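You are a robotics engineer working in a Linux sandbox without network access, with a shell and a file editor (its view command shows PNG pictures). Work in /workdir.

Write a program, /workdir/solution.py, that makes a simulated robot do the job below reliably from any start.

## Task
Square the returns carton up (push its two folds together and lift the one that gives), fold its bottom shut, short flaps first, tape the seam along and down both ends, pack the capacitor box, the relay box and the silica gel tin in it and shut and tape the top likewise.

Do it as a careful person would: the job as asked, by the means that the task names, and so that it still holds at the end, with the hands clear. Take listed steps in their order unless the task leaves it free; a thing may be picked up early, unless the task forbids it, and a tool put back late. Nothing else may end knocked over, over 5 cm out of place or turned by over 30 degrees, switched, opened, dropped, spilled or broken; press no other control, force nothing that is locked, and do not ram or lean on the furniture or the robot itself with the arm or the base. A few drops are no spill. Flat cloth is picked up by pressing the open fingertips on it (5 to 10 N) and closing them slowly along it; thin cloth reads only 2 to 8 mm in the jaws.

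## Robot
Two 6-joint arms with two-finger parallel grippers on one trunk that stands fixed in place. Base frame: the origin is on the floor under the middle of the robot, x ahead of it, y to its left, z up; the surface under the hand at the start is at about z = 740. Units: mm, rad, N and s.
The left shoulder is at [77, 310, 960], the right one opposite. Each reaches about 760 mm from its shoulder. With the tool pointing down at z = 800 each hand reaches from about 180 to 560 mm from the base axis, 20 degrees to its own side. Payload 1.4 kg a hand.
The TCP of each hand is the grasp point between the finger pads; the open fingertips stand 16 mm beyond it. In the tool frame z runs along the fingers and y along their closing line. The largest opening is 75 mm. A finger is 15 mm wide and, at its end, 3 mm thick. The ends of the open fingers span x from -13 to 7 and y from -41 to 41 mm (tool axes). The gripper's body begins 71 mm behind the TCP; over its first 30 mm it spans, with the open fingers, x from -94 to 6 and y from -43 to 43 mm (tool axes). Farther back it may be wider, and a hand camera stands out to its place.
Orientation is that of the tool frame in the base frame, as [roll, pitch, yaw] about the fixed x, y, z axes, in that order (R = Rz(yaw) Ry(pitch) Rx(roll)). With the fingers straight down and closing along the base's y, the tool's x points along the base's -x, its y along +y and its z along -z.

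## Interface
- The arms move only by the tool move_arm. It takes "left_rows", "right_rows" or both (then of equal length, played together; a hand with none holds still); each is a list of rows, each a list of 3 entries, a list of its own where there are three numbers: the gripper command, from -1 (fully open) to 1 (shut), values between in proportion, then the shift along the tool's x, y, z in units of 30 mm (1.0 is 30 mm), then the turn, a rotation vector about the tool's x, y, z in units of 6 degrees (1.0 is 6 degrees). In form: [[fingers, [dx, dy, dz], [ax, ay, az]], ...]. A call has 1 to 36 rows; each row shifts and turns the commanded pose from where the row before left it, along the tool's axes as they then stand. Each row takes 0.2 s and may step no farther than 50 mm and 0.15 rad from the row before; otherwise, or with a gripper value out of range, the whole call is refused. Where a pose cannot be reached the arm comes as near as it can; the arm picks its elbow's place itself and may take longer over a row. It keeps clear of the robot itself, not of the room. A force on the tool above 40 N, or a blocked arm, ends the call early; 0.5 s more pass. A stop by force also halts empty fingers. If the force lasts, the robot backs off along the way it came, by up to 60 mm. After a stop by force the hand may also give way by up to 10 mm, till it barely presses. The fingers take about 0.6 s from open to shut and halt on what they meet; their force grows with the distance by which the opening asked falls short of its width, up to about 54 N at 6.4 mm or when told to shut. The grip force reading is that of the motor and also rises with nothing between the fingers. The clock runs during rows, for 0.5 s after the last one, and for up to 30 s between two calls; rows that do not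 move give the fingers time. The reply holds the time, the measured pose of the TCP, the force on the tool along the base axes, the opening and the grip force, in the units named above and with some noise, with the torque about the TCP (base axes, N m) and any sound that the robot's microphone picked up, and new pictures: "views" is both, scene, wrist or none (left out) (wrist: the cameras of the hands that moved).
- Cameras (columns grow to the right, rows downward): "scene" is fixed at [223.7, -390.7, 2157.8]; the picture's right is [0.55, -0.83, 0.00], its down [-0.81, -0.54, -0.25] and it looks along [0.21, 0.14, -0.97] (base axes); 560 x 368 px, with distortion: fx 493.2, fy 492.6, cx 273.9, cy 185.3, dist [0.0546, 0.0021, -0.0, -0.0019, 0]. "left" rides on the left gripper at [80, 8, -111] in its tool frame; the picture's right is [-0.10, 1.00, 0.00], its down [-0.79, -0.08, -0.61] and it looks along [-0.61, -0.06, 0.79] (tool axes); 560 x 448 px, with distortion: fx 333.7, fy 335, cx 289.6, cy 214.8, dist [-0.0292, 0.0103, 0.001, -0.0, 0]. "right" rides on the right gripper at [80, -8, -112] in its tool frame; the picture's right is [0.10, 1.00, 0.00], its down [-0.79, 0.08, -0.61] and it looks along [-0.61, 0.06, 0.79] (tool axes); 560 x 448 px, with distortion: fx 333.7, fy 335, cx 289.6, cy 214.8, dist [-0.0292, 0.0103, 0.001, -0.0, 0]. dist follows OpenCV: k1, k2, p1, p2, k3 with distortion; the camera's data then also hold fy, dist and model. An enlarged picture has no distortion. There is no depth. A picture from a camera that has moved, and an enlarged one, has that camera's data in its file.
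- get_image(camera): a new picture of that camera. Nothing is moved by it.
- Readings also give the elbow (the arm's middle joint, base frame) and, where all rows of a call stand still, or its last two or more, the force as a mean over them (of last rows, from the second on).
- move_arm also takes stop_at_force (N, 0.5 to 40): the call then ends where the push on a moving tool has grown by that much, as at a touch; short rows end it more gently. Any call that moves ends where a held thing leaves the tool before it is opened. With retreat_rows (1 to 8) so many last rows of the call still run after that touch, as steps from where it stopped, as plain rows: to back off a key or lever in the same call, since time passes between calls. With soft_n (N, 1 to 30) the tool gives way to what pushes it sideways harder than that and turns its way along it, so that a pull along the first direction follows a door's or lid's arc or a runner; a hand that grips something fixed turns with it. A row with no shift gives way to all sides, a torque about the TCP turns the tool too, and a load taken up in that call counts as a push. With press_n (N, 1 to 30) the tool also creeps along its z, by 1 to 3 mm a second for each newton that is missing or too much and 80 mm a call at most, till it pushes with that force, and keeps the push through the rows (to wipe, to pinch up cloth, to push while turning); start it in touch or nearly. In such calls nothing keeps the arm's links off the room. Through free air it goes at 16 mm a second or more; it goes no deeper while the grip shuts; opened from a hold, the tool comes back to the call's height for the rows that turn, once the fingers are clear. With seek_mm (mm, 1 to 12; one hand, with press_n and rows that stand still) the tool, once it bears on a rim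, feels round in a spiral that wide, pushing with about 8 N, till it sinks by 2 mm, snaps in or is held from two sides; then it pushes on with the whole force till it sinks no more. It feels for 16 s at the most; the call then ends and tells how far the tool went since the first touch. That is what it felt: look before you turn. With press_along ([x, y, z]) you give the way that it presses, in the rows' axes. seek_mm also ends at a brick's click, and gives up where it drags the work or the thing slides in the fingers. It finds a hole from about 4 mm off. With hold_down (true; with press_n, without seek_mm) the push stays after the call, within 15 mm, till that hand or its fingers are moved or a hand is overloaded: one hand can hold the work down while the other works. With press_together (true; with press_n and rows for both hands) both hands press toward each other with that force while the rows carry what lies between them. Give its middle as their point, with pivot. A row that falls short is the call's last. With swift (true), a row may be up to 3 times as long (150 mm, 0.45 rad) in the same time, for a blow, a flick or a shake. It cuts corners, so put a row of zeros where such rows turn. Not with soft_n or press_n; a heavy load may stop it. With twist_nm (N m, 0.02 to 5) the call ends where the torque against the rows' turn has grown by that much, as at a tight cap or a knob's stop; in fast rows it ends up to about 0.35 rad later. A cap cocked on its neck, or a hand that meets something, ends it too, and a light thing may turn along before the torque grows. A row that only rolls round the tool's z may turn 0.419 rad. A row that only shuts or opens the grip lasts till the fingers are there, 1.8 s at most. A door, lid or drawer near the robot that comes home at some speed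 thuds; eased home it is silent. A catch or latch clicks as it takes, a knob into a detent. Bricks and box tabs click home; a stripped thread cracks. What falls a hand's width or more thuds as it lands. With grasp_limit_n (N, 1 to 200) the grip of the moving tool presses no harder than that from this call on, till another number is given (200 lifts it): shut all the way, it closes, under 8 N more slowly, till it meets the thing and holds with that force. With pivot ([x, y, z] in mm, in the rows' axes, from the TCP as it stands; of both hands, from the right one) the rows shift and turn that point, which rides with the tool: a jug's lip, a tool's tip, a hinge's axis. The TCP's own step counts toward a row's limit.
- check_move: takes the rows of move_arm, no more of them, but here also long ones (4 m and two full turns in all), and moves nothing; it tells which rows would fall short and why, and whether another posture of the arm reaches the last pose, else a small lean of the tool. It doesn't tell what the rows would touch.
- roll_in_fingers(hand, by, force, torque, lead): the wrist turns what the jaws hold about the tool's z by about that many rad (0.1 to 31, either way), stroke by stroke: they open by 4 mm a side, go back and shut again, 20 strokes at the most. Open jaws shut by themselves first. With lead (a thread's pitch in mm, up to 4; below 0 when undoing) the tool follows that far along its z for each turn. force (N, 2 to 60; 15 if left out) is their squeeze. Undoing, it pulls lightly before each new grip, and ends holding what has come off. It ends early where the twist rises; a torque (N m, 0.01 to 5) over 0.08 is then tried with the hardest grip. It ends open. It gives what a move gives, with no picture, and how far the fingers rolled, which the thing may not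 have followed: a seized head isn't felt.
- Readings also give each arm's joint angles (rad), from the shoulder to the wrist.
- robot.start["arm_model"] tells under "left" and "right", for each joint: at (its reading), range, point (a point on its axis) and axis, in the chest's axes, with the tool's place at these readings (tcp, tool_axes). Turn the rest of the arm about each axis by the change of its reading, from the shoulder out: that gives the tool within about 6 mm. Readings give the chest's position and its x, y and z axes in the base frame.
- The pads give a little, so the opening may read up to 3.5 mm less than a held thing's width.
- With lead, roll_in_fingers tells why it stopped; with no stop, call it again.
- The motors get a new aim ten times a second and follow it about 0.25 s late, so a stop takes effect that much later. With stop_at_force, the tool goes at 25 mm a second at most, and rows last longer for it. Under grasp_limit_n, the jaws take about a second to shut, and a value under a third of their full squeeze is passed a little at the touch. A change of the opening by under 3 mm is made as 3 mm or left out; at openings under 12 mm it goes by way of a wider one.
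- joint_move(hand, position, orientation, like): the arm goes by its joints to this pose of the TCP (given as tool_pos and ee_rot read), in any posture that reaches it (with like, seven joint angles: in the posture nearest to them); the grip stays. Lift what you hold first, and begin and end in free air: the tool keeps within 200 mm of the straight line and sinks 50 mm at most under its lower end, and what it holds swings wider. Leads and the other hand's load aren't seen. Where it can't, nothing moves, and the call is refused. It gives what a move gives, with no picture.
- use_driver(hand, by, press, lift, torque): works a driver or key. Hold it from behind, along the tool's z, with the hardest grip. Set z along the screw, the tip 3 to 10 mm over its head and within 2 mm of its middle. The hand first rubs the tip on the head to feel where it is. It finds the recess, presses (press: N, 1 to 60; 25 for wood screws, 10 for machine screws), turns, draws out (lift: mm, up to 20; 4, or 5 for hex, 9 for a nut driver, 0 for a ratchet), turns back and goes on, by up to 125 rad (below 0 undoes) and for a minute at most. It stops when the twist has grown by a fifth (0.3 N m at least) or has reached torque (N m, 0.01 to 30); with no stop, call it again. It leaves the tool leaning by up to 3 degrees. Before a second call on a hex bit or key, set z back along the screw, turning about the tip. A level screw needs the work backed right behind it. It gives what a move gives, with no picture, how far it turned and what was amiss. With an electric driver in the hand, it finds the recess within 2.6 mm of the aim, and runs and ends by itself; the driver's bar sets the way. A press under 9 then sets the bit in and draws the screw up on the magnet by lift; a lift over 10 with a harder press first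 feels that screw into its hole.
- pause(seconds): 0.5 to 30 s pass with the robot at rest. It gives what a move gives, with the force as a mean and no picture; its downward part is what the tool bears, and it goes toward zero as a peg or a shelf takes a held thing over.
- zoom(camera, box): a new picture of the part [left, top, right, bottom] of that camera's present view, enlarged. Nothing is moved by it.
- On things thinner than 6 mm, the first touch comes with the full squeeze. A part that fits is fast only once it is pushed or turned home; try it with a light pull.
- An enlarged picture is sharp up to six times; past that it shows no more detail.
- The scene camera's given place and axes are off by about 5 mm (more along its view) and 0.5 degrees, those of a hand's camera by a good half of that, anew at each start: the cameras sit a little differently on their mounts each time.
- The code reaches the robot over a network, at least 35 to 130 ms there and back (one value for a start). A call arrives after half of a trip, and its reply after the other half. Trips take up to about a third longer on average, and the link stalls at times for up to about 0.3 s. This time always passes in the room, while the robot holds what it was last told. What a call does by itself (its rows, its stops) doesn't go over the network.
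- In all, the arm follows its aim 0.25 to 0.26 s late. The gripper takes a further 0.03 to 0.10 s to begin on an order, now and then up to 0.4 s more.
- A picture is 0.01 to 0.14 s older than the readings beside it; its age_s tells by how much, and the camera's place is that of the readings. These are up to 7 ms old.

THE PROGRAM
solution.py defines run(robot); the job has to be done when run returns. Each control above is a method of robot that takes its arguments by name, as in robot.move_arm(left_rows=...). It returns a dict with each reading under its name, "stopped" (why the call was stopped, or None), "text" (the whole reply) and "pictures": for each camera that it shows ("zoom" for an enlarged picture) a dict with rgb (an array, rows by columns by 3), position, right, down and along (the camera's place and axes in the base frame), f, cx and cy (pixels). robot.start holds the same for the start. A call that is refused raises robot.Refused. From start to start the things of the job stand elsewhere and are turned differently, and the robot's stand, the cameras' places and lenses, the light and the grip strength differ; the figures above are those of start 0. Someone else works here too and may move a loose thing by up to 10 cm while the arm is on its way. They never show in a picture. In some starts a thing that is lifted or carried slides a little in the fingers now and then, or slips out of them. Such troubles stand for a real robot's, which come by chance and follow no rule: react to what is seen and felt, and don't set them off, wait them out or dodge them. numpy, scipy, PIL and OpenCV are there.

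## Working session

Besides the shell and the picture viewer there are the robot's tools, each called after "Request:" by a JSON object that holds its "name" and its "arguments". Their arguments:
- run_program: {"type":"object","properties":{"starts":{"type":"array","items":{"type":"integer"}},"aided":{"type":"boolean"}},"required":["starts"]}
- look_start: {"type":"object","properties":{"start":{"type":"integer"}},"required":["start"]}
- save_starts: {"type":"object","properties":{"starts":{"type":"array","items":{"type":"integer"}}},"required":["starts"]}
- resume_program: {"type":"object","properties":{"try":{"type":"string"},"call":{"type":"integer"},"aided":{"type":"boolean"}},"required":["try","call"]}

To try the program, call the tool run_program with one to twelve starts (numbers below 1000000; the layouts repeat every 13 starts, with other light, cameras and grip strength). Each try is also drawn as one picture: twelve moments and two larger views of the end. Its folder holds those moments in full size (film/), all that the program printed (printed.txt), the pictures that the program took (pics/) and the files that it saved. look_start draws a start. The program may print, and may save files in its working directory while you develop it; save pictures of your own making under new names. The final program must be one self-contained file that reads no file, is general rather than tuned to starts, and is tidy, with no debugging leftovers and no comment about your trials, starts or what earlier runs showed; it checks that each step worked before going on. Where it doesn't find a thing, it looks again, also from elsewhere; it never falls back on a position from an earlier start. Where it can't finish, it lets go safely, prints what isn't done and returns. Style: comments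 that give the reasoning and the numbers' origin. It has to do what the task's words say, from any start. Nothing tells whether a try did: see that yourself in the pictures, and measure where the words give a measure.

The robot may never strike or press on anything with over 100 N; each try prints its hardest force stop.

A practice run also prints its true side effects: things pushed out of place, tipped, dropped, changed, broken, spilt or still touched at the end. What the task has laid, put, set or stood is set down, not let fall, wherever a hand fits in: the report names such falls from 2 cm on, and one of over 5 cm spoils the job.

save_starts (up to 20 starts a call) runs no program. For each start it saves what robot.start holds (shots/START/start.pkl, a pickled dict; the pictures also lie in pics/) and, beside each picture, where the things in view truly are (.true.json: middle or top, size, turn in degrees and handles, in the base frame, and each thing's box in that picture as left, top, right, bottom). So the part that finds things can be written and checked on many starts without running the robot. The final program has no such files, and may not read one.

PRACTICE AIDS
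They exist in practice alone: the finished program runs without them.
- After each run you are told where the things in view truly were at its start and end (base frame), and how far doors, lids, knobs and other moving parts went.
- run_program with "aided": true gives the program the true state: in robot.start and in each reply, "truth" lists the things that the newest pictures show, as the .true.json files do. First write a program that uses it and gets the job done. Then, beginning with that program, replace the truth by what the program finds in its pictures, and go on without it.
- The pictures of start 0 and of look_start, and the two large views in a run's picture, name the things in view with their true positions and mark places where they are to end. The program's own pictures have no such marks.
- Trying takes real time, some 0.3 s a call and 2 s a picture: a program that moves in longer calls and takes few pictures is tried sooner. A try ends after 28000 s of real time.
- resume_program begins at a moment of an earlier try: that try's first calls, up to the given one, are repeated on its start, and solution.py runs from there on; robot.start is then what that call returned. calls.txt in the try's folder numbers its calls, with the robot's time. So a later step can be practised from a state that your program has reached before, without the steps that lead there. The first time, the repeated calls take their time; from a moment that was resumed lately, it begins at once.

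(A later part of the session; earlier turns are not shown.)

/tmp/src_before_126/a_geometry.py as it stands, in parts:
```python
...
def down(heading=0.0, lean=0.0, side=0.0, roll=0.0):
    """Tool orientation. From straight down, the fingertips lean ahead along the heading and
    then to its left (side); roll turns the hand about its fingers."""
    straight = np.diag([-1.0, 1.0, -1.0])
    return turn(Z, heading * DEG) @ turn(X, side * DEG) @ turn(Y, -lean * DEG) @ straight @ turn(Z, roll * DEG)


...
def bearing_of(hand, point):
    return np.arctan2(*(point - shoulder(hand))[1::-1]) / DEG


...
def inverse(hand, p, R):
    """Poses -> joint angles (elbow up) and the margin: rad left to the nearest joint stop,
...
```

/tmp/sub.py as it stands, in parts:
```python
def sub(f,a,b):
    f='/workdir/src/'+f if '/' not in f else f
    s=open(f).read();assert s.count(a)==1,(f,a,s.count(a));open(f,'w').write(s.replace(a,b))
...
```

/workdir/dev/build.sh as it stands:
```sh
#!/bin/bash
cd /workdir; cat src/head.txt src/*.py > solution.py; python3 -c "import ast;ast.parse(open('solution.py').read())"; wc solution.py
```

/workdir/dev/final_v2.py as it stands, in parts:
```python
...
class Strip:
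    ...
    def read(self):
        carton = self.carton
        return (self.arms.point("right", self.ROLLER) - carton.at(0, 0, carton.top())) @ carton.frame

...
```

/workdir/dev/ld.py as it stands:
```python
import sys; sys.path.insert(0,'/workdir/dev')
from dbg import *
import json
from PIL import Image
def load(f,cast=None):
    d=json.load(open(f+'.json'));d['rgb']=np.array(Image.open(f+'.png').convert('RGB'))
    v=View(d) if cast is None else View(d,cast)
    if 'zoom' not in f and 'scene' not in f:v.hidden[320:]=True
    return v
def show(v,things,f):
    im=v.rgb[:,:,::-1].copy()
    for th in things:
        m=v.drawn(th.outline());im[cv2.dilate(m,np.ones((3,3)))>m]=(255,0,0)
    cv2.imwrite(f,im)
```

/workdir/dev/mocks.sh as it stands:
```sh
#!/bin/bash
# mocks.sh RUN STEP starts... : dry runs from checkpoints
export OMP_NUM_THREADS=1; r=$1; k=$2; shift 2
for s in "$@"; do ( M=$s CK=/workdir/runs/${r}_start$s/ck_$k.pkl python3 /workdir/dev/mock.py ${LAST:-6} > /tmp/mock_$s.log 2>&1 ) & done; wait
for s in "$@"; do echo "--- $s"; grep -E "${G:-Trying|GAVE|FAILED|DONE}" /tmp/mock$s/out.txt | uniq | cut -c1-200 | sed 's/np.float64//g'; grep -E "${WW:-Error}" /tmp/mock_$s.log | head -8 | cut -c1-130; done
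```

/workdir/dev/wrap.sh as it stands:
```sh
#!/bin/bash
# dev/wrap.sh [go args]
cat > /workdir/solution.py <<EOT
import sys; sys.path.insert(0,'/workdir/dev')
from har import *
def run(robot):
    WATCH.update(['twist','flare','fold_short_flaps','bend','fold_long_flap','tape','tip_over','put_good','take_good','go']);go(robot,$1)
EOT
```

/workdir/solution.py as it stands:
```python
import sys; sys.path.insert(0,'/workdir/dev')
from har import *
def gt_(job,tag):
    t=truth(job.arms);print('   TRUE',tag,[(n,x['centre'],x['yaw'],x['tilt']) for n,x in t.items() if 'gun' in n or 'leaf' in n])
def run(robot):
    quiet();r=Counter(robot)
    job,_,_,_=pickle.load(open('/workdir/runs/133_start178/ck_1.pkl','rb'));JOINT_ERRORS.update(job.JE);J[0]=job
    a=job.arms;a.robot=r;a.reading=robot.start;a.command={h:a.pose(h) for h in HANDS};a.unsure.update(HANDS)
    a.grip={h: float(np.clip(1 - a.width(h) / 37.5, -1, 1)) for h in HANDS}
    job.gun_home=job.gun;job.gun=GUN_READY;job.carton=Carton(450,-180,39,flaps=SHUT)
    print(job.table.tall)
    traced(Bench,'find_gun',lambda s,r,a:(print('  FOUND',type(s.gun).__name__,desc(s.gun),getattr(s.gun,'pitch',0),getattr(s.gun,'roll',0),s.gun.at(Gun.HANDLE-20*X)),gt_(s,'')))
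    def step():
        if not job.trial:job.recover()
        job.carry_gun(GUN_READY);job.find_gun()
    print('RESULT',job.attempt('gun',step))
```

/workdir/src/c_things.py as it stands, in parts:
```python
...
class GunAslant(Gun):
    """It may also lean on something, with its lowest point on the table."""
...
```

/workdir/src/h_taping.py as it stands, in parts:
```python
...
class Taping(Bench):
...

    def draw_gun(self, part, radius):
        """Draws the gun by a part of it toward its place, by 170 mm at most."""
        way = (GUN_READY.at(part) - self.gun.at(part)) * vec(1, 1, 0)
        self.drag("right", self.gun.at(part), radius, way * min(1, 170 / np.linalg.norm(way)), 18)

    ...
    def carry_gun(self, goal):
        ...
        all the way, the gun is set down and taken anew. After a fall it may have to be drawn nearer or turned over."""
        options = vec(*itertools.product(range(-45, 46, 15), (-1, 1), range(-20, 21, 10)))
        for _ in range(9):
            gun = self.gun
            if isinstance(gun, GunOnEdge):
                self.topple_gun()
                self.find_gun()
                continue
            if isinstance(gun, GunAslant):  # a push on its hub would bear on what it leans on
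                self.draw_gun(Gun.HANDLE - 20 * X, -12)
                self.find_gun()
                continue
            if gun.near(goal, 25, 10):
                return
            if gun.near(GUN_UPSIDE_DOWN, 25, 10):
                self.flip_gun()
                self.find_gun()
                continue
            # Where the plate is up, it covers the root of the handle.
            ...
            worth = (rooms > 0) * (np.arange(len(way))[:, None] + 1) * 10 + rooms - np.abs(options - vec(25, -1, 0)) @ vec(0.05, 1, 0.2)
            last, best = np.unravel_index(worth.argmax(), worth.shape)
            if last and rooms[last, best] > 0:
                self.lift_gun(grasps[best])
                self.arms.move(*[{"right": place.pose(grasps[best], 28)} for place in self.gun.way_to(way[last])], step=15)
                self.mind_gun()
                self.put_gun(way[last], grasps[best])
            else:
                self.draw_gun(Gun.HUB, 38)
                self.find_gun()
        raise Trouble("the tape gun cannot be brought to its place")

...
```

Request:
{"name": "resume_program", "arguments": {"try": "132_start178", "call": 290, "aided": true}}

```text
start 178: the program ran to its end; ended at 790 s after 74 calls; force stops 0; side effects: none; picture: runs/134_start178/film.png
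truly, at the start (base frame, mm): returns carton middle [453.0, -290.0, 742.0], turned -6.0 degrees; capacitor box middle [602.0, 11.0, 768.0], turned -33.0 degrees; returns carton inside top [449.0, -335.0, 828.0], turned -6.0 degrees; relay box middle [466.0, 74.0, 766.0], turned -95.0 degrees; silica gel tin middle [348.0, 63.0, 771.0], turned 110.0 degrees; returns carton left wall middle [418.0, -287.0, 749.0], turned to 2.0 degrees (shut 90.0, open 0.0); returns carton left bottom flap middle [409.0, -376.0, 749.0], turned to 0.0 degrees (shut 90.0, open 0.0); returns carton left top flap middle [427.0, -197.0, 749.0], turned to 0.0 degrees (shut 90.0, open 0.0); returns carton front bottom flap middle [444.0, -384.0, 742.0], turned to 0.0 degrees (shut 90.0, open 0.0); returns carton front top flap middle [462.0, -197.0, 742.0], turned to 0.0 degrees (shut 90.0, open 0.0); returns board middle [464.0, 74.0, 744.0], turned -95.0 degrees; returns carton back wall middle [622.0, -307.0, 752.0], turned to 178.0 degrees (shut 90.0, open 0.0); returns carton back bottom flap middle [613.0, -400.0, 752.0], turned to 0.0 degrees (shut 90.0, open 0.0); returns carton back top flap middle [631.0, -214.0, 752.0], turned to 0.0 degrees (shut 90.0, open 0.0)
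truly, at the end (base frame, mm): returns carton middle [410.0, -251.0, 876.0], turned -38.0 degrees; capacitor box middle [602.0, 11.0, 768.0], turned -33.0 degrees; returns carton inside top [463.0, -182.0, 921.0], turned -38.0 degrees; relay box middle [466.0, 74.0, 766.0], turned -95.0 degrees; silica gel tin middle [348.0, 63.0, 771.0], turned 110.0 degrees; returns carton right bottom flap middle [529.0, -232.0, 923.0], turned to 90.0 degrees (shut 90.0, open 0.0); returns carton right wall middle [562.0, -259.0, 876.0], turned to 87.8 degrees (shut 90.0, open 0.0); returns carton front bottom flap middle [437.0, -217.0, 927.0], turned to 90.2 degrees (shut 90.0, open 0.0); returns carton back bottom flap middle [495.0, -152.0, 927.0], turned to 90.3 degrees (shut 90.0, open 0.0); returns carton right top flap middle [562.0, -260.0, 787.0], turned to -0.0 degrees (shut 90.0, open 0.0); returns carton left bottom flap middle [403.0, -137.0, 923.0], turned to 90.0 degrees (shut 90.0, open 0.0); returns carton back wall middle [522.0, -118.0, 876.0], turned to 92.2 degrees (shut 90.0, open 0.0); returns board middle [464.0, 74.0, 744.0], turned -95.0 degrees; red tape gun middle [765.0, -542.0, 793.0], turned 68.0 degrees; returns carton left wall middle [370.0, -109.0, 876.0], turned to 87.8 degrees (shut 90.0, open 0.0); returns carton back top flap middle [521.0, -119.0, 783.0], turned to 1.3 degrees (shut 90.0, open 0.0)
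truly, parts that move: returns carton left wall turns from 90 (shut) to 0 (open) degrees: 2 at the start, 2 to 131.3 on the way, 87.8 at the end; returns carton left bottom flap turns from 90 (shut) to 0 (open) degrees: 0 at the start, -19.5 to 121.8 on the way, 90 at the end; returns carton left top flap turns from 90 (shut) to 0 (open) degrees: 0 at the start, 0 to 0.4 on the way, 0.2 at the end; returns carton front bottom flap turns from 90 (shut) to 0 (open) degrees: 0 at the start, -27.6 to 90.3 on the way, 90.2 at the end; returns carton front top flap turns from 90 (shut) to 0 (open) degrees: 0 at the start, -3.2 to 5.9 on the way, 0.3 at the end; returns carton back wall turns from 90 (shut) to 0 (open) degrees: 178 at the start, 48.7 to 178 on the way, 92.2 at the end; returns carton back bottom flap turns from 90 (shut) to 0 (open) degrees: 0 at the start, -10.5 to 90.3 on the way, 90.3 at the end; returns carton back top flap turns from 90 (shut) to 0 (open) degrees: 0 at the start, -0.7 to 5.3 on the way, 1.3 at the end
```

```bash
cd /workdir; cut -c1-220 runs/134_start178/out.txt | head -90
```

```text
[]
   fit v001_fit C(471,-190,y51,p90,s90) 0.036
  look t=708 C(471,-190,y51,p90,s90)
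   T  KBF=90 [ 410 -251  876] y52 t90 mid=[ 466. -185.] FBF=90 LBF=90 LW=88 RBF=90
   fit v002_fit G(796,-554,y60) 0.850
   fit v003_fit G(768,-620,y-114) 1.227
   fit v004_fit G(782,-551,y78) 0.140
      match_gun G(784,-550,y69) 1 0.09
   fit v005_fit G(797,-560,y58) 0.939
   fit v006_fit G(793,-564,y78) 2.527
   fit v007_fit G(783,-548,y69) 0.070
      match_gun G(783,-547,y69) 1 0.11
      gun G(783,-547,y69) 1
  FOUND GunAslant G(783,-547,y69) 20.914306257445503 -60.11710054261903 [ 752.9 -651.2  770. ]
   TRUE  [('red tape gun', [765.0, -542.0, 793.0], 68.0, 59)]
Trying to gun: a pose is out of the right arm's reach.
  back_off:29 t=727 | l [316 232 983] e=[0 0 0] F=[1 0 0]
  back_off:30 t=728 | l [316 232 983] e=[0 0 0] F=[1 0 0]
  back_off:29 t=729 | r [ 543 -424 1018] e=[ 0  1 -1] F=[1 0 0]
  back_off:30 t=730 | r [ 543 -424 1018] e=[ 0  1 -1] F=[ 0  0 -1]
   fit v008_fit C(472,-190,y51,p90,s90) 0.039
  look t=730 C(472,-190,y51,p90,s90)
   T  KBF=90 [ 410 -251  876] y52 t90 mid=[ 466. -185.] FBF=90 LBF=90 LW=88 RBF=90
   fit v009_fit G(801,-559,y57) 0.970
   fit v010_fit G(796,-559,y77) 2.465
   fit v011_fit G(786,-547,y66) 0.060
      match_gun G(786,-547,y66) 1 0.1
      gun G(786,-547,y66) 1
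  FOUND GunAslant G(786,-547,y66) 18.2207091140583 -58.30519420315082 [ 749.6 -650.2  771.2]
   TRUE  [('red tape gun', [765.0, -542.0, 793.0], 68.0, 59)]
Trying to gun: a pose is out of the right arm's reach.
  back_off:29 t=738 | l [316 232 983] e=[0 0 0] F=[1 0 0]
  back_off:30 t=739 | l [316 232 983] e=[0 0 0] F=[0 0 0]
  back_off:29 t=740 | r [ 545 -424 1018] e=[ 0  0 -1] F=[ 2 -1  1]
  back_off:30 t=741 | r [ 544 -424 1018] e=[ 0  0 -1] F=[ 2 -1  1]
   fit v012_fit C(472,-190,y51,p90,s90) 0.039
  look t=741 C(472,-190,y51,p90,s90)
   T  KBF=90 [ 410 -251  876] y52 t90 mid=[ 466. -185.] FBF=90 LBF=90 LW=88 RBF=90
   fit v013_fit G(801,-559,y57) 0.971
   fit v014_fit G(796,-558,y78) 2.544
   fit v015_fit G(785,-547,y65) 0.060
      match_gun G(785,-547,y65) 1 0.1
      gun G(785,-547,y65) 1
  FOUND GunAslant G(785,-547,y65) 17.890381510215867 -58.7907893261344 [ 747.3 -650.   772.3]
   TRUE  [('red tape gun', [765.0, -542.0, 793.0], 68.0, 59)]
Trying to gun: a pose is out of the right arm's reach.
  back_off:29 t=749 | l [316 232 983] e=[0 0 0] F=[0 0 1]
  back_off:30 t=750 | l [316 232 983] e=[0 0 0] F=[0 0 0]
  back_off:29 t=751 | r [ 547 -423 1016] e=[0 0 0] F=[-1  0 -1]
  back_off:30 t=752 | r [ 547 -423 1016] e=[0 0 0] F=[0 0 0]
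   fit v016_fit C(472,-190,y51,p90,s90) 0.038
  look t=752 C(472,-190,y51,p90,s90)
   T  KBF=90 [ 410 -251  876] y52 t90 mid=[ 466. -185.] FBF=90 LBF=90 LW=88 RBF=90
   fit v017_fit G(798,-558,y58) 0.980
   fit v018_fit G(795,-560,y77) 2.418
   fit v019_fit G(784,-548,y66) 0.063
      match_gun G(785,-548,y65) 1 0.1
      gun G(785,-548,y65) 1
  FOUND GunAslant G(785,-548,y65) 18.17490922287012 -58.64637440297458 [ 747.5 -651.1  771.5]
   TRUE  [('red tape gun', [765.0, -542.0, 793.0], 68.0, 59)]
Trying to gun: a pose is out of the right arm's reach.
  back_off:29 t=760 | l [316 232 983] e=[0 0 0] F=[0 0 0]
  back_off:30 t=761 | l [316 232 983] e=[0 0 0] F=[-1  0  0]
  back_off:29 t=762 | r [ 547 -423 1016] e=[ 0  1 -1] F=[ 1 -1  0]
  back_off:30 t=763 | r [ 547 -423 1016] e=[ 0  1 -1] F=[ 2 -1  1]
   fit v020_fit C(472,-190,y51,p90,s90) 0.038
  look t=763 C(472,-190,y51,p90,s90)
   T  KBF=90 [ 410 -251  876] y52 t90 mid=[ 466. -185.] FBF=90 LBF=90 LW=88 RBF=90
   fit v021_fit G(798,-561,y58) 0.978
   fit v022_fit G(796,-563,y78) 2.459
   fit v023_fit G(784,-549,y68) 0.065
      match_gun G(784,-549,y68) 1 0.1
      gun G(784,-549,y68) 1
  FOUND GunAslant G(784,-549,y68) 19.814351410759336 -58.73081934406583 [ 750.7 -652.3  769.5]
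   TRUE  [('red tape gun', [765.0, -542.0, 793.0], 68.0, 59)]
Trying to gun: a pose is out of the right arm's reach.
  back_off:29 t=771 | l [316 232 983] e=[0 0 0] F=[0 0 0]
  back_off:30 t=772 | l [316 232 983] e=[0 0 0] F=[0 0 0]
  back_off:29 t=773 | r [ 547 -425 1016] e=[0 0 0] F=[0 0 1]
  back_off:30 t=774 | r [ 547 -425 1016] e=[0 0 0] F=[-1  0  1]
   fit v024_fit C(472,-190,y51,p90,s90) 0.038
  look t=774 C(472,-190,y51,p90,s90)
   T  KBF=90 [ 410 -251  876] y52 t90 mid=[ 466. -185.] FBF=90 LBF=90 LW=88 RBF=90
   fit v025_fit G(795,-561,y59) 0.963
   fit v026_fit G(794,-561,y78) 2.503
   fit v027_fit G(785,-550,y65) 0.060
      match_gun G(785,-551,y65) 1 0.09
      gun G(785,-551,y65) 1
  FOUND GunAslant G(785,-551,y65) 17.87182185221801 -58.6662464143341 [ 746.2 -653.1  772.3]
   TRUE  [('red tape gun', [765.0, -542.0, 793.0], 68.0, 59)]
```

```bash
cd /workdir; export OMP_NUM_THREADS=1; cat > /tmp/e.py <<'E'
import sys; sys.path.insert(0,'dev')
from sub import *
sub('h_taping.py','''    def draw_gun(self, part, radius):''','''    def draw_gun(self, part, radius, newtons):''')
sub('h_taping.py','''np.linalg.norm(way)), 18)''','''np.linalg.norm(way)), newtons)''')
sub('h_taping.py','''            if isinstance(gun, GunAslant):  # a push on its hub would bear on what it leans on
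                self.draw_gun(Gun.HANDLE - 20 * X, -12)
''','''            if isinstance(gun, GunAslant):  # drawn by the top of its roll, it slides off or topples
                self.draw_gun(max(Gun.HUB + 50 * CIRCLE, key=lambda point: gun.at(point)[2]), -20, 11)
''')
sub('h_taping.py','self.draw_gun(Gun.HUB, 38)','self.draw_gun(Gun.HUB, 38, 18)')
E
python3 /tmp/e.py; cat > /tmp/t5.py <<'E'
import sys; sys.path.insert(0,'/workdir/dev')
from ld import *
g=GunAslant(785,-548,66,1,18,-58.6)
m=g.at(max(Gun.HUB + 50 * CIRCLE, key=lambda point: g.at(point)[2]));print(m)
b=bearing_of('right',m)
for lean in range(40,81,10):
    print(lean,[round(float(inverse('right',*tip('right',down(b,lean,0,r),m+vec(15,0,h)))[1]),2) for r in (90,-90,0) for h in (35,0)])
E
python3 /tmp/t5.py
```

```text
[ 795.3 -513.2  850.1]
40 [-0.5, -0.47, -0.5, -0.47, -0.68, -0.64]
50 [-0.32, -0.3, -0.32, -0.3, -0.47, -0.44]
60 [-0.17, -0.16, -0.17, -0.16, -0.29, -0.26]
70 [-0.06, -0.06, -0.06, -0.07, -0.14, -0.13]
80 [-0.01, -0.02, -0.01, -0.03, -0.03, -0.04]
```

Request:
{"name": "resume_program", "arguments": {"try": "132_start178", "call": 290, "aided": true}}

```text
start 178: the program ran to its end; ended at 910 s after 99 calls; force stops 0; side effects: none; picture: runs/135_start178/film.png
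truly, at the start (base frame, mm): returns carton middle [453.0, -290.0, 742.0], turned -6.0 degrees; capacitor box middle [602.0, 11.0, 768.0], turned -33.0 degrees; returns carton inside top [449.0, -335.0, 828.0], turned -6.0 degrees; relay box middle [466.0, 74.0, 766.0], turned -95.0 degrees; silica gel tin middle [348.0, 63.0, 771.0], turned 110.0 degrees; returns carton left wall middle [418.0, -287.0, 749.0], turned to 2.0 degrees (shut 90.0, open 0.0); returns carton left bottom flap middle [409.0, -376.0, 749.0], turned to 0.0 degrees (shut 90.0, open 0.0); returns carton left top flap middle [427.0, -197.0, 749.0], turned to 0.0 degrees (shut 90.0, open 0.0); returns carton front bottom flap middle [444.0, -384.0, 742.0], turned to 0.0 degrees (shut 90.0, open 0.0); returns carton front top flap middle [462.0, -197.0, 742.0], turned to 0.0 degrees (shut 90.0, open 0.0); returns board middle [464.0, 74.0, 744.0], turned -95.0 degrees; returns carton back wall middle [622.0, -307.0, 752.0], turned to 178.0 degrees (shut 90.0, open 0.0); returns carton back bottom flap middle [613.0, -400.0, 752.0], turned to 0.0 degrees (shut 90.0, open 0.0); returns carton back top flap middle [631.0, -214.0, 752.0], turned to 0.0 degrees (shut 90.0, open 0.0)
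truly, at the end (base frame, mm): returns carton middle [410.0, -251.0, 876.0], turned -38.0 degrees; capacitor box middle [602.0, 11.0, 768.0], turned -33.0 degrees; returns carton inside top [463.0, -182.0, 921.0], turned -38.0 degrees; relay box middle [466.0, 74.0, 766.0], turned -95.0 degrees; silica gel tin middle [348.0, 63.0, 771.0], turned 110.0 degrees; red tape gun middle [418.0, -522.0, 769.0], turned 51.0 degrees; returns carton front bottom flap middle [437.0, -217.0, 927.0], turned to 90.2 degrees (shut 90.0, open 0.0); returns carton right bottom flap middle [529.0, -232.0, 923.0], turned to 90.0 degrees (shut 90.0, open 0.0); returns board middle [464.0, 74.0, 744.0], turned -95.0 degrees; returns carton right wall middle [562.0, -259.0, 876.0], turned to 87.8 degrees (shut 90.0, open 0.0); returns carton left wall middle [370.0, -109.0, 876.0], turned to 87.8 degrees (shut 90.0, open 0.0); returns carton left bottom flap middle [403.0, -137.0, 923.0], turned to 90.0 degrees (shut 90.0, open 0.0); returns carton back bottom flap middle [495.0, -152.0, 927.0], turned to 90.3 degrees (shut 90.0, open 0.0); returns carton left top flap middle [370.0, -109.0, 787.0], turned to 0.2 degrees (shut 90.0, open 0.0); returns carton back wall middle [522.0, -118.0, 876.0], turned to 92.2 degrees (shut 90.0, open 0.0)
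truly, parts that move: returns carton left wall turns from 90 (shut) to 0 (open) degrees: 2 at the start, 2 to 87.8 on the way, 87.8 at the end; returns carton left bottom flap turns from 90 (shut) to 0 (open) degrees: 0 at the start, 0 to 90 on the way, 90 at the end; returns carton left top flap turns from 90 (shut) to 0 (open) degrees: 0 at the start, 0 to 0.2 on the way, 0.2 at the end; returns carton front bottom flap turns from 90 (shut) to 0 (open) degrees: 0 at the start, 0 to 90.2 on the way, 90.2 at the end; returns carton front top flap turns from 90 (shut) to 0 (open) degrees: 0 at the start, 0 to 0.3 on the way, 0.3 at the end; returns carton back wall turns from 90 (shut) to 0 (open) degrees: 178 at the start, 92.2 to 178 on the way, 92.2 at the end; returns carton back bottom flap turns from 90 (shut) to 0 (open) degrees: 0 at the start, 0 to 90.3 on the way, 90.3 at the end; returns carton back top flap turns from 90 (shut) to 0 (open) degrees: 0 at the start, 0 to 1.3 on the way, 1.3 at the end
```

```bash
cd /workdir; grep -v "fit v\|match_gun\|      gun" runs/135_start178/out.txt | cut -c1-200 | head -70
```

```text
[]
  look t=708 C(472,-190,y51,p90,s90)
   T  KBF=90 [ 410 -251  876] y52 t90 mid=[ 466. -185.] FBF=90 LBF=90 LW=88 RBF=90
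  FOUND GunAslant G(786,-551,y65) 18.25260388593244 -58.4138011736685 [ 747.5 -653.3  771.1]
   TRUE  [('red tape gun', [765.0, -542.0, 793.0], 68.0, 59)]
WARN reach right 0.01 [-20.   82.8  35.5 -18.3   3.6  89.4]
WARN reach right -0.03 [-20.   95.   24.3 -19.2   3.6  89.4]
  land:109 STOP t=730 | r [ 807 -516  883] e=[0 0 0] F=[2 0 0]
WARN reach right -0.03 [-20.   95.   24.3 -19.2   3.6  89.4]
  land:109 t=735 | r [ 812 -518  867] e=[ 5 -2 40] F=[ 4 -2  4]
WARN reach right -0.03 [-20.   95.   24.3 -19.2   3.6  89.4]
  land:109 t=736 | r [ 812 -518  867] e=[ 5 -2 40] F=[ 3 -1  5]
   land right 867
WARN reach right -0.01 [-20.1  90.1  31.3 -17.7   3.4  87.9]
  drag:255 t=743 | r [ 640 -514  924] e=[ 1  1 -1] F=[ 0  0 -1]
  FOUND Gun G(689,-527,y98) 0 0 [ 687.6 -638.   769. ]
   TRUE  [('red tape gun', [679.0, -534.0, 767.0], 99.0, 176)]
  land:109 STOP t=758 | r [ 684 -492  810] e=[0 0 0] F=[2 0 0]
  land:109 STOP t=760 | r [ 694 -492  810] e=[0 0 0] F=[1 0 0]
  land:109 t=764 | r [ 716 -497  804] e=[38 -4 31] F=[-3  2  8]
   land right 804
  drag:255 t=771 | r [ 525 -499  839] e=[ 10  -3 -17] F=[ 0  1 -1]
  FOUND Gun G(511,-546,y96) 0 0 [ 505.2 -657.1  769. ]
   TRUE  [('red tape gun', [500.0, -545.0, 767.0], 97.0, 176)]
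Trying to gun: the tape gun is not where it was.
  back_off:29 t=788 | l [315 231 983] e=[0 0 0] F=[ 0  0 -1]
  back_off:30 t=790 | l [315 231 983] e=[0 0 0] F=[0 1 0]
  back_off:29 t=790 | r [ 508 -646  825] e=[ 1 -2  1] F=[-2  2 -1] w=60.1
  back_off:30 t=791 | r [ 508 -646  825] e=[ 1 -2  1] F=[-2  2  0] w=60.1
  look t=791 C(471,-190,y51,p90,s90)
   T  KBF=90 [ 410 -251  876] y52 t90 mid=[ 466. -185.] FBF=90 LBF=90 LW=88 RBF=90
  FOUND Gun G(510,-547,y96) 0 0 [ 504.8 -658.6  769. ]
   TRUE  [('red tape gun', [500.0, -545.0, 767.0], 97.0, 176)]
WARN reach right 0.02 [-43.7  68.6  38.   49.    4.7  44.3]
  take_gun:138 t=802 | r [ 522 -680  803] e=[1 0 2] F=[-3  2  4] w=59.8
  take_gun:139 STOP t=804 | r [ 522 -679  805] e=[0 0 0] F=[-2  3  2] w=60.1
Trying to gun: a finger came down on the tape gun.
  back_off:29 t=806 | l [315 231 983] e=[0 0 0] F=[1 0 0]
  back_off:30 t=808 | l [315 231 983] e=[0 0 0] F=[0 0 0]
  back_off:29 t=808 | r [ 521 -680  803] e=[-1  0 -1] F=[-1  1  1] w=60.1
  back_off:30 t=812 | r [ 500 -667  855] e=[ 0 -1 -3] F=[ 4 -4  0] w=60.1
  look t=812 C(472,-190,y51,p90,s90)
   T  KBF=90 [ 410 -251  876] y52 t90 mid=[ 466. -185.] FBF=90 LBF=90 LW=88 RBF=90
  FOUND Gun G(511,-546,y97) 0 0 [ 507.  -657.6  769. ]
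   TRUE  [('red tape gun', [500.0, -545.0, 767.0], 97.0, 176)]
  take_gun:138 t=822 | r [ 510 -641  805] e=[-1  1  1] F=[ 0 -1  1] w=60.1
  take_gun:139 t=824 | r [ 510 -642  766] e=[0 0 3] F=[-2  0  2] w=60.1
  take_gun:140 t=826 | r [ 509 -642  764] e=[-1  0 11] F=[-4  2 15] w=59.8
  take_gun:141 t=828 | r [ 507 -643  759] e=[-3 -1  6] F=[-3 -2 10] w=22.0
  lift_gun:147 t=829 | r [ 505 -645  775] e=[-4 -2 -6] F=[ 0 -1 -4] w=22.0
  carry_gun:234 t=832 | r [ 403 -590  776] e=[-10   3  -5] F=[ 2  0 -5] w=22.0
WARN hits right -3 ball 40 row 6 of 7
  put_gun:155 t=835 | r [ 408 -589  755] e=[-5  4  5] F=[-6  2 16] w=22.0
WARN hits right -3 ball 40 row 0 of 1
  put_gun:156 t=836 | r [ 418 -600  761] e=[ 4 -7 11] F=[-4  1 18] w=59.4
  put_gun:159 t=838 | r [ 412 -592  823] e=[-1  1  0] F=[ 0  0 -1] w=59.8
  take_gun:138 t=847 | r [ 418 -582  810] e=[0 1 2] F=[0 0 0] w=59.8
  take_gun:139 t=849 | r [ 418 -582  769] e=[0 1 1] F=[0 1 2] w=59.8
  take_gun:140 t=851 | r [ 419 -582  760] e=[0 0 2] F=[-1  0  0] w=59.8
  take_gun:141 t=852 | r [ 419 -583  759] e=[1 0 0] F=[ 0 -1  2] w=22.0
  lift_gun:147 t=854 | r [ 413 -584  781] e=[-6 -2 -5] F=[-2  1 -5] w=22.0
  carry_gun:234 t=857 | r [ 400 -490  776] e=[-13   7  -6] F=[ 2 -2 -5] w=22.0
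WARN hits right -3 ball 40 row 6 of 7
  put_gun:155 t=859 | r [ 413 -497  753] e=[0 1 2] F=[-2  1  3] w=22.0
WARN hits right -3 ball 40 row 0 of 1
  put_gun:156 t=861 | r [ 413 -497  753] e=[0 1 2] F=[-2  0  2] w=59.8
  put_gun:159 t=862 | r [ 413 -496  824] e=[ 0  2 -1] F=[0 0 0] w=59.8
  take_gun:138 t=865 | r [ 403 -485  802] e=[-1  2  1] F=[-2 -1  1] w=59.8
  take_gun:139 t=868 | r [ 404 -485  763] e=[0 1 2] F=[0 0 2] w=59.8
  take_gun:140 t=869 | r [ 403 -484  752] e=[0 3 1] F=[0 0 1] w=59.8
```

```bash
cd /workdir; export OMP_NUM_THREADS=1; tail -3 runs/135_start178/out.txt | cut -c1-200; dev/wrap.sh ""; (LAST=17 timeout 280 dev/mocks.sh 126 3 524 2>&1 | tail -8 | cut -c1-200); dev/build.sh; cp solution.py dev/final_v3.py; python3 -c "import ast;ast.parse(open('solution.py').read())"; head -20 solution.py; wc -l solution.py; diff dev/final_v2.py solution.py | grep -c '^[<>]'
```

```text
  FOUND Gun G(434,-522,y50) 0 0 [ 376.1 -616.9  769. ]
   TRUE  [('red tape gun', [418.0, -522.0, 769.0], 51.0, 0)]
RESULT True
--- 524
DONE
  2618  19392 147426 solution.py
"""Squares up a flat carton, shuts and tapes its bottom, packs three goods in it, and shuts and tapes its top.

The arms are soft and their readings are off by centimetres. So the job begins by measuring the joints'
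errors with the cameras, and a force is made by commanding a pose as far beyond a thing as the joints yield.
Every step looks before it acts and checks its outcome. One that fails is tried again from a fresh look.
"""
import contextlib
import copy
import functools
import itertools
import re

import cv2
import numpy as np
from scipy.optimize import least_squares, minimize
from scipy.spatial import ConvexHull
from scipy.spatial.transform import Rotation

# ----------------------------------------------------------------------------- geometry
# Lengths are in mm, forces in N. Joint angles are in rad, all other angles in degrees.
2618 solution.py
47
```

Request:
{"name": "run_program", "arguments": {"starts": [184,185,186,187,188,189,190,191,192,193,194,195]}}

```text
start 184: the program ran to its end; ended at 1399 s after 536 calls; force stops 0; side effects: none; picture: runs/136_start184/film.png
truly, at the start (base frame, mm): returns carton middle [487.0, -145.0, 742.0], turned -102.0 degrees; capacitor box middle [422.0, 82.0, 767.0], turned -87.0 degrees; returns carton inside top [443.0, -137.0, 828.0], turned -102.0 degrees; relay box middle [549.0, 168.0, 766.0], turned -68.0 degrees; silica gel tin middle [411.0, 208.0, 770.0], turned -26.0 degrees; returns carton front bottom flap middle [395.0, -127.0, 742.0], turned to 0.0 degrees (shut 90.0, open 0.0); returns carton left bottom flap middle [406.0, -93.0, 749.0], turned to 0.0 degrees (shut 90.0, open 0.0); returns carton back bottom flap middle [361.0, -293.0, 752.0], turned to 0.0 degrees (shut 90.0, open 0.0); returns carton left wall middle [494.0, -111.0, 749.0], turned to 2.0 degrees (shut 90.0, open 0.0); returns carton back wall middle [453.0, -312.0, 752.0], turned to 178.0 degrees (shut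 90.0, open 0.0); returns board middle [547.0, 168.0, 744.0], turned -68.0 degrees; returns carton left top flap middle [582.0, -129.0, 749.0], turned to 0.0 degrees (shut 90.0, open 0.0); returns carton front top flap middle [579.0, -164.0, 742.0], turned to 0.0 degrees (shut 90.0, open 0.0); returns carton back top flap middle [545.0, -331.0, 752.0], turned to 0.0 degrees (shut 90.0, open 0.0)
truly, at the end (base frame, mm): returns carton middle [531.0, -127.0, 792.0], turned -53.0 degrees; returns carton left wall middle [389.0, -83.0, 792.0], turned to 88.8 degrees (shut 90.0, open 0.0); returns carton left top flap middle [416.0, -117.0, 839.0], turned to 90.0 degrees (shut 90.0, open 0.0); returns carton left bottom flap middle [416.0, -117.0, 745.0], turned to 89.7 degrees (shut 90.0, open 0.0); returns carton front top flap middle [496.0, -153.0, 843.0], turned to 90.3 degrees (shut 90.0, open 0.0); returns carton back top flap middle [428.0, -208.0, 843.0], turned to 90.2 degrees (shut 90.0, open 0.0); returns carton front bottom flap middle [496.0, -153.0, 742.0], turned to 90.0 degrees (shut 90.0, open 0.0); returns carton back bottom flap middle [428.0, -208.0, 742.0], turned to 90.0 degrees (shut 90.0, open 0.0); returns carton back wall middle [394.0, -233.0, 792.0], turned to 91.2 degrees (shut 90.0, open 0.0); returns board middle [547.0, 168.0, 744.0], turned -68.0 degrees; red tape gun middle [519.0, -608.0, 769.0], turned 20.0 degrees; returns carton right top flap middle [509.0, -244.0, 839.0], turned to 90.0 degrees (shut 90.0, open 0.0); returns carton right wall middle [535.0, -278.0, 792.0], turned to 88.8 degrees (shut 90.0, open 0.0)
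truly, parts that move: returns carton front bottom flap turns from 90 (shut) to 0 (open) degrees: 0 at the start, -27.4 to 90.3 on the way, 90 at the end; returns carton left bottom flap turns from 90 (shut) to 0 (open) degrees: 0 at the start, -19.7 to 123.5 on the way, 89.7 at the end; returns carton back bottom flap turns from 90 (shut) to 0 (open) degrees: 0 at the start, -11.5 to 90.3 on the way, 90 at the end; returns carton left wall turns from 90 (shut) to 0 (open) degrees: 2 at the start, 2 to 128.6 on the way, 88.8 at the end; returns carton back wall turns from 90 (shut) to 0 (open) degrees: 178 at the start, 51.4 to 178 on the way, 91.2 at the end; returns carton left top flap turns from 90 (shut) to 0 (open) degrees: 0 at the start, 0 to 109.8 on the way, 90 at the end; returns carton front top flap turns from 90 (shut) to 0 (open) degrees: 0 at the start, -23.7 to 90.3 on the way, 90.3 at the end; returns carton back top flap turns from 90 (shut) to 0 (open) degrees: 0 at the start, -18.4 to 90.3 on the way, 90.2 at the end
The carton is packed and taped.

start 185: the program ran to its end; ended at 1401 s after 526 calls; force stops 0; side effects: none; picture: runs/136_start185/film.png
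truly, at the start (base frame, mm): returns carton middle [476.0, -154.0, 742.0], turned -54.0 degrees; capacitor box middle [585.0, 170.0, 769.0], turned 16.0 degrees; returns carton inside top [440.0, -180.0, 828.0], turned -54.0 degrees; relay box middle [505.0, 101.0, 766.0], turned -76.0 degrees; silica gel tin middle [374.0, 95.0, 771.0], turned 38.0 degrees; returns carton left bottom flap middle [383.0, -178.0, 749.0], turned to 0.0 degrees (shut 90.0, open 0.0); returns carton front bottom flap middle [400.0, -209.0, 742.0], turned to 0.0 degrees (shut 90.0, open 0.0); returns carton left wall middle [456.0, -126.0, 749.0], turned to 2.0 degrees (shut 90.0, open 0.0); returns carton back bottom flap middle [500.0, -347.0, 752.0], turned to 0.0 degrees (shut 90.0, open 0.0); returns carton left top flap middle [529.0, -73.0, 749.0], turned to 0.0 degrees (shut 90.0, open 0.0); returns carton front top flap middle [552.0, -99.0, 742.0], turned to 0.0 degrees (shut 90.0, open 0.0); returns carton back wall middle [576.0, -292.0, 752.0], turned to 178.0 degrees (shut 90.0, open 0.0); returns board middle [503.0, 101.0, 744.0], turned -76.0 degrees
truly, at the end (base frame, mm): returns carton middle [510.0, -134.0, 792.0], turned -53.0 degrees; returns carton left wall middle [369.0, -89.0, 792.0], turned to 88.8 degrees (shut 90.0, open 0.0); returns carton left top flap middle [395.0, -123.0, 839.0], turned to 90.0 degrees (shut 90.0, open 0.0); returns carton left bottom flap middle [395.0, -123.0, 745.0], turned to 89.7 degrees (shut 90.0, open 0.0); returns carton front top flap middle [475.0, -159.0, 843.0], turned to 90.3 degrees (shut 90.0, open 0.0); returns carton back top flap middle [407.0, -214.0, 843.0], turned to 90.2 degrees (shut 90.0, open 0.0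); returns board middle [503.0, 101.0, 744.0], turned -76.0 degrees; returns carton back wall middle [373.0, -240.0, 792.0], turned to 91.2 degrees (shut 90.0, open 0.0); returns carton front bottom flap middle [475.0, -159.0, 742.0], turned to 90.0 degrees (shut 90.0, open 0.0); returns carton back bottom flap middle [407.0, -214.0, 742.0], turned to 90.0 degrees (shut 90.0, open 0.0); red tape gun middle [502.0, -670.0, 769.0], turned -10.0 degrees; returns carton right top flap middle [488.0, -250.0, 839.0], turned to 90.0 degrees (shut 90.0, open 0.0); returns carton right wall middle [514.0, -285.0, 792.0], turned to 88.8 degrees (shut 90.0, open 0.0)
truly, parts that move: returns carton left bottom flap turns from 90 (shut) to 0 (open) degrees: 0 at the start, -19 to 123.8 on the way, 89.7 at the end; returns carton front bottom flap turns from 90 (shut) to 0 (open) degrees: 0 at the start, -25.4 to 90.3 on the way, 90 at the end; returns carton left wall turns from 90 (shut) to 0 (open) degrees: 2 at the start, 2 to 130.2 on the way, 88.8 at the end; returns carton back bottom flap turns from 90 (shut) to 0 (open) degrees: 0 at the start, -10.3 to 90.3 on the way, 90 at the end; returns carton left top flap turns from 90 (shut) to 0 (open) degrees: 0 at the start, 0 to 114.1 on the way, 90 at the end; returns carton front top flap turns from 90 (shut) to 0 (open) degrees: 0 at the start, -14.2 to 90.3 on the way, 90.3 at the end; returns carton back wall turns from 90 (shut) to 0 (open) degrees: 178 at the start, 49.8 to 178 on the way, 91.2 at the end; returns carton back top flap turns from 90 (shut) to 0 (open) degrees: 0 at the start, -17.6 to 90.3 on the way, 90.2 at the end
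The carton is packed and taped.

start 186: the program ran to its end; ended at 308 s after 157 calls; force stops 0; side effects: none; picture: runs/136_start186/film.png
truly, at the start (base frame, mm): capacitor box middle [499.0, -38.0, 769.0], turned -115.0 degrees; returns carton inside top [385.0, -268.0, 828.0], turned -98.0 degrees; relay box middle [448.0, 64.0, 766.0], turned -110.0 degrees; silica gel tin middle [293.0, 137.0, 763.0], turned 147.0 degrees; returns carton front bottom flap middle [336.0, -261.0, 742.0], turned to 0.0 degrees (shut 90.0, open 0.0); returns carton back bottom flap middle [312.0, -429.0, 752.0], turned to 0.0 degrees (shut 90.0, open 0.0); returns carton left bottom flap middle [345.0, -227.0, 749.0], turned to 0.0 degrees (shut 90.0, open 0.0); returns carton back wall middle [405.0, -442.0, 752.0], turned to 178.0 degrees (shut 90.0, open 0.0); returns carton left wall middle [434.0, -239.0, 749.0], turned to 2.0 degrees (shut 90.0, open 0.0); returns carton front top flap middle [522.0, -288.0, 742.0], turned to 0.0 degrees (shut 90.0, open 0.0); returns carton back top flap middle [498.0, -456.0, 752.0], turned to 0.0 degrees (shut 90.0, open 0.0); returns carton left top flap middle [523.0, -252.0, 749.0], turned to 0.0 degrees (shut 90.0, open 0.0); red tape gun middle [442.0, -699.0, 769.0], turned 9.0 degrees; returns board middle [446.0, 65.0, 744.0], turned -110.0 degrees
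truly, at the end (base frame, mm): returns carton middle [386.0, -272.0, 742.0], turned -80.0 degrees; capacitor box middle [499.0, -38.0, 769.0], turned -115.0 degrees; returns carton inside top [342.0, -280.0, 828.0], turned -80.0 degrees; relay box middle [448.0, 64.0, 766.0], turned -110.0 degrees; silica gel tin middle [293.0, 137.0, 763.0], turned 147.0 degrees; returns carton left wall middle [371.0, -187.0, 822.0], turned to 65.2 degrees (shut 90.0, open 0.0); returns carton left bottom flap middle [282.0, -204.0, 822.0], turned to 0.0 degrees (shut 90.0, open 0.0); returns carton left top flap middle [459.0, -172.0, 821.0], turned to 1.4 degrees (shut 90.0, open 0.0); returns carton front bottom flap middle [294.0, -289.0, 742.0], turned to 0.1 degrees (shut 90.0, open 0.0); returns carton front top flap middle [478.0, -255.0, 742.0], turned to 0.1 degrees (shut 90.0, open 0.0); returns carton back bottom flap middle [307.0, -359.0, 900.0], turned to 0.0 degrees (shut 90.0, open 0.0); returns carton back wall middle [399.0, -342.0, 900.0], turned to 114.8 degrees (shut 90.0, open 0.0); returns board middle [446.0, 65.0, 744.0], turned -110.0 degrees; returns carton right bottom flap middle [326.0, -443.0, 820.0], turned to -0.0 degrees (shut 90.0, open 0.0); returns carton back top flap middle [491.0, -325.0, 900.0], turned to 0.0 degrees (shut 90.0, open 0.0); returns carton right wall middle [414.0, -427.0, 820.0], turned to 65.2 degrees (shut 90.0, open 0.0)
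truly, parts that move: returns carton front bottom flap turns from 90 (shut) to 0 (open) degrees: 0 at the start, 0 to 0.1 on the way, 0.1 at the end; returns carton back bottom flap turns from 90 (shut) to 0 (open) degrees: 0 at the start, 0 to 0 on the way, 0 at the end; returns carton left bottom flap turns from 90 (shut) to 0 (open) degrees: 0 at the start, 0 to 0 on the way, 0 at the end; returns carton back wall turns from 90 (shut) to 0 (open) degrees: 178 at the start, 59.6 to 178 on the way, 114.8 at the end; returns carton left wall turns from 90 (shut) to 0 (open) degrees: 2 at the start, 2 to 120.4 on the way, 65.2 at the end; returns carton front top flap turns from 90 (shut) to 0 (open) degrees: 0 at the start, 0 to 0.1 on the way, 0.1 at the end; returns carton back top flap turns from 90 (shut) to 0 (open) degrees: 0 at the start, 0 to 0 on the way, 0 at the end; returns carton left top flap turns from 90 (shut) to 0 (open) degrees: 0 at the start, 0 to 1.4 on the way, 1.4 at the end
Trying to stand it up: the hands cannot get at the carton to shift it.
Trying to stand it up: the hands cannot get at the carton to shift it.
Trying to stand it up: the hands cannot get at the carton to shift it.
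Trying to stand it up: the hands cannot get at the carton to shift it.
Trying to stand it up: the hands cannot get at the carton to shift it.
Trying to stand it up: the hands cannot get at the carton to shift it.
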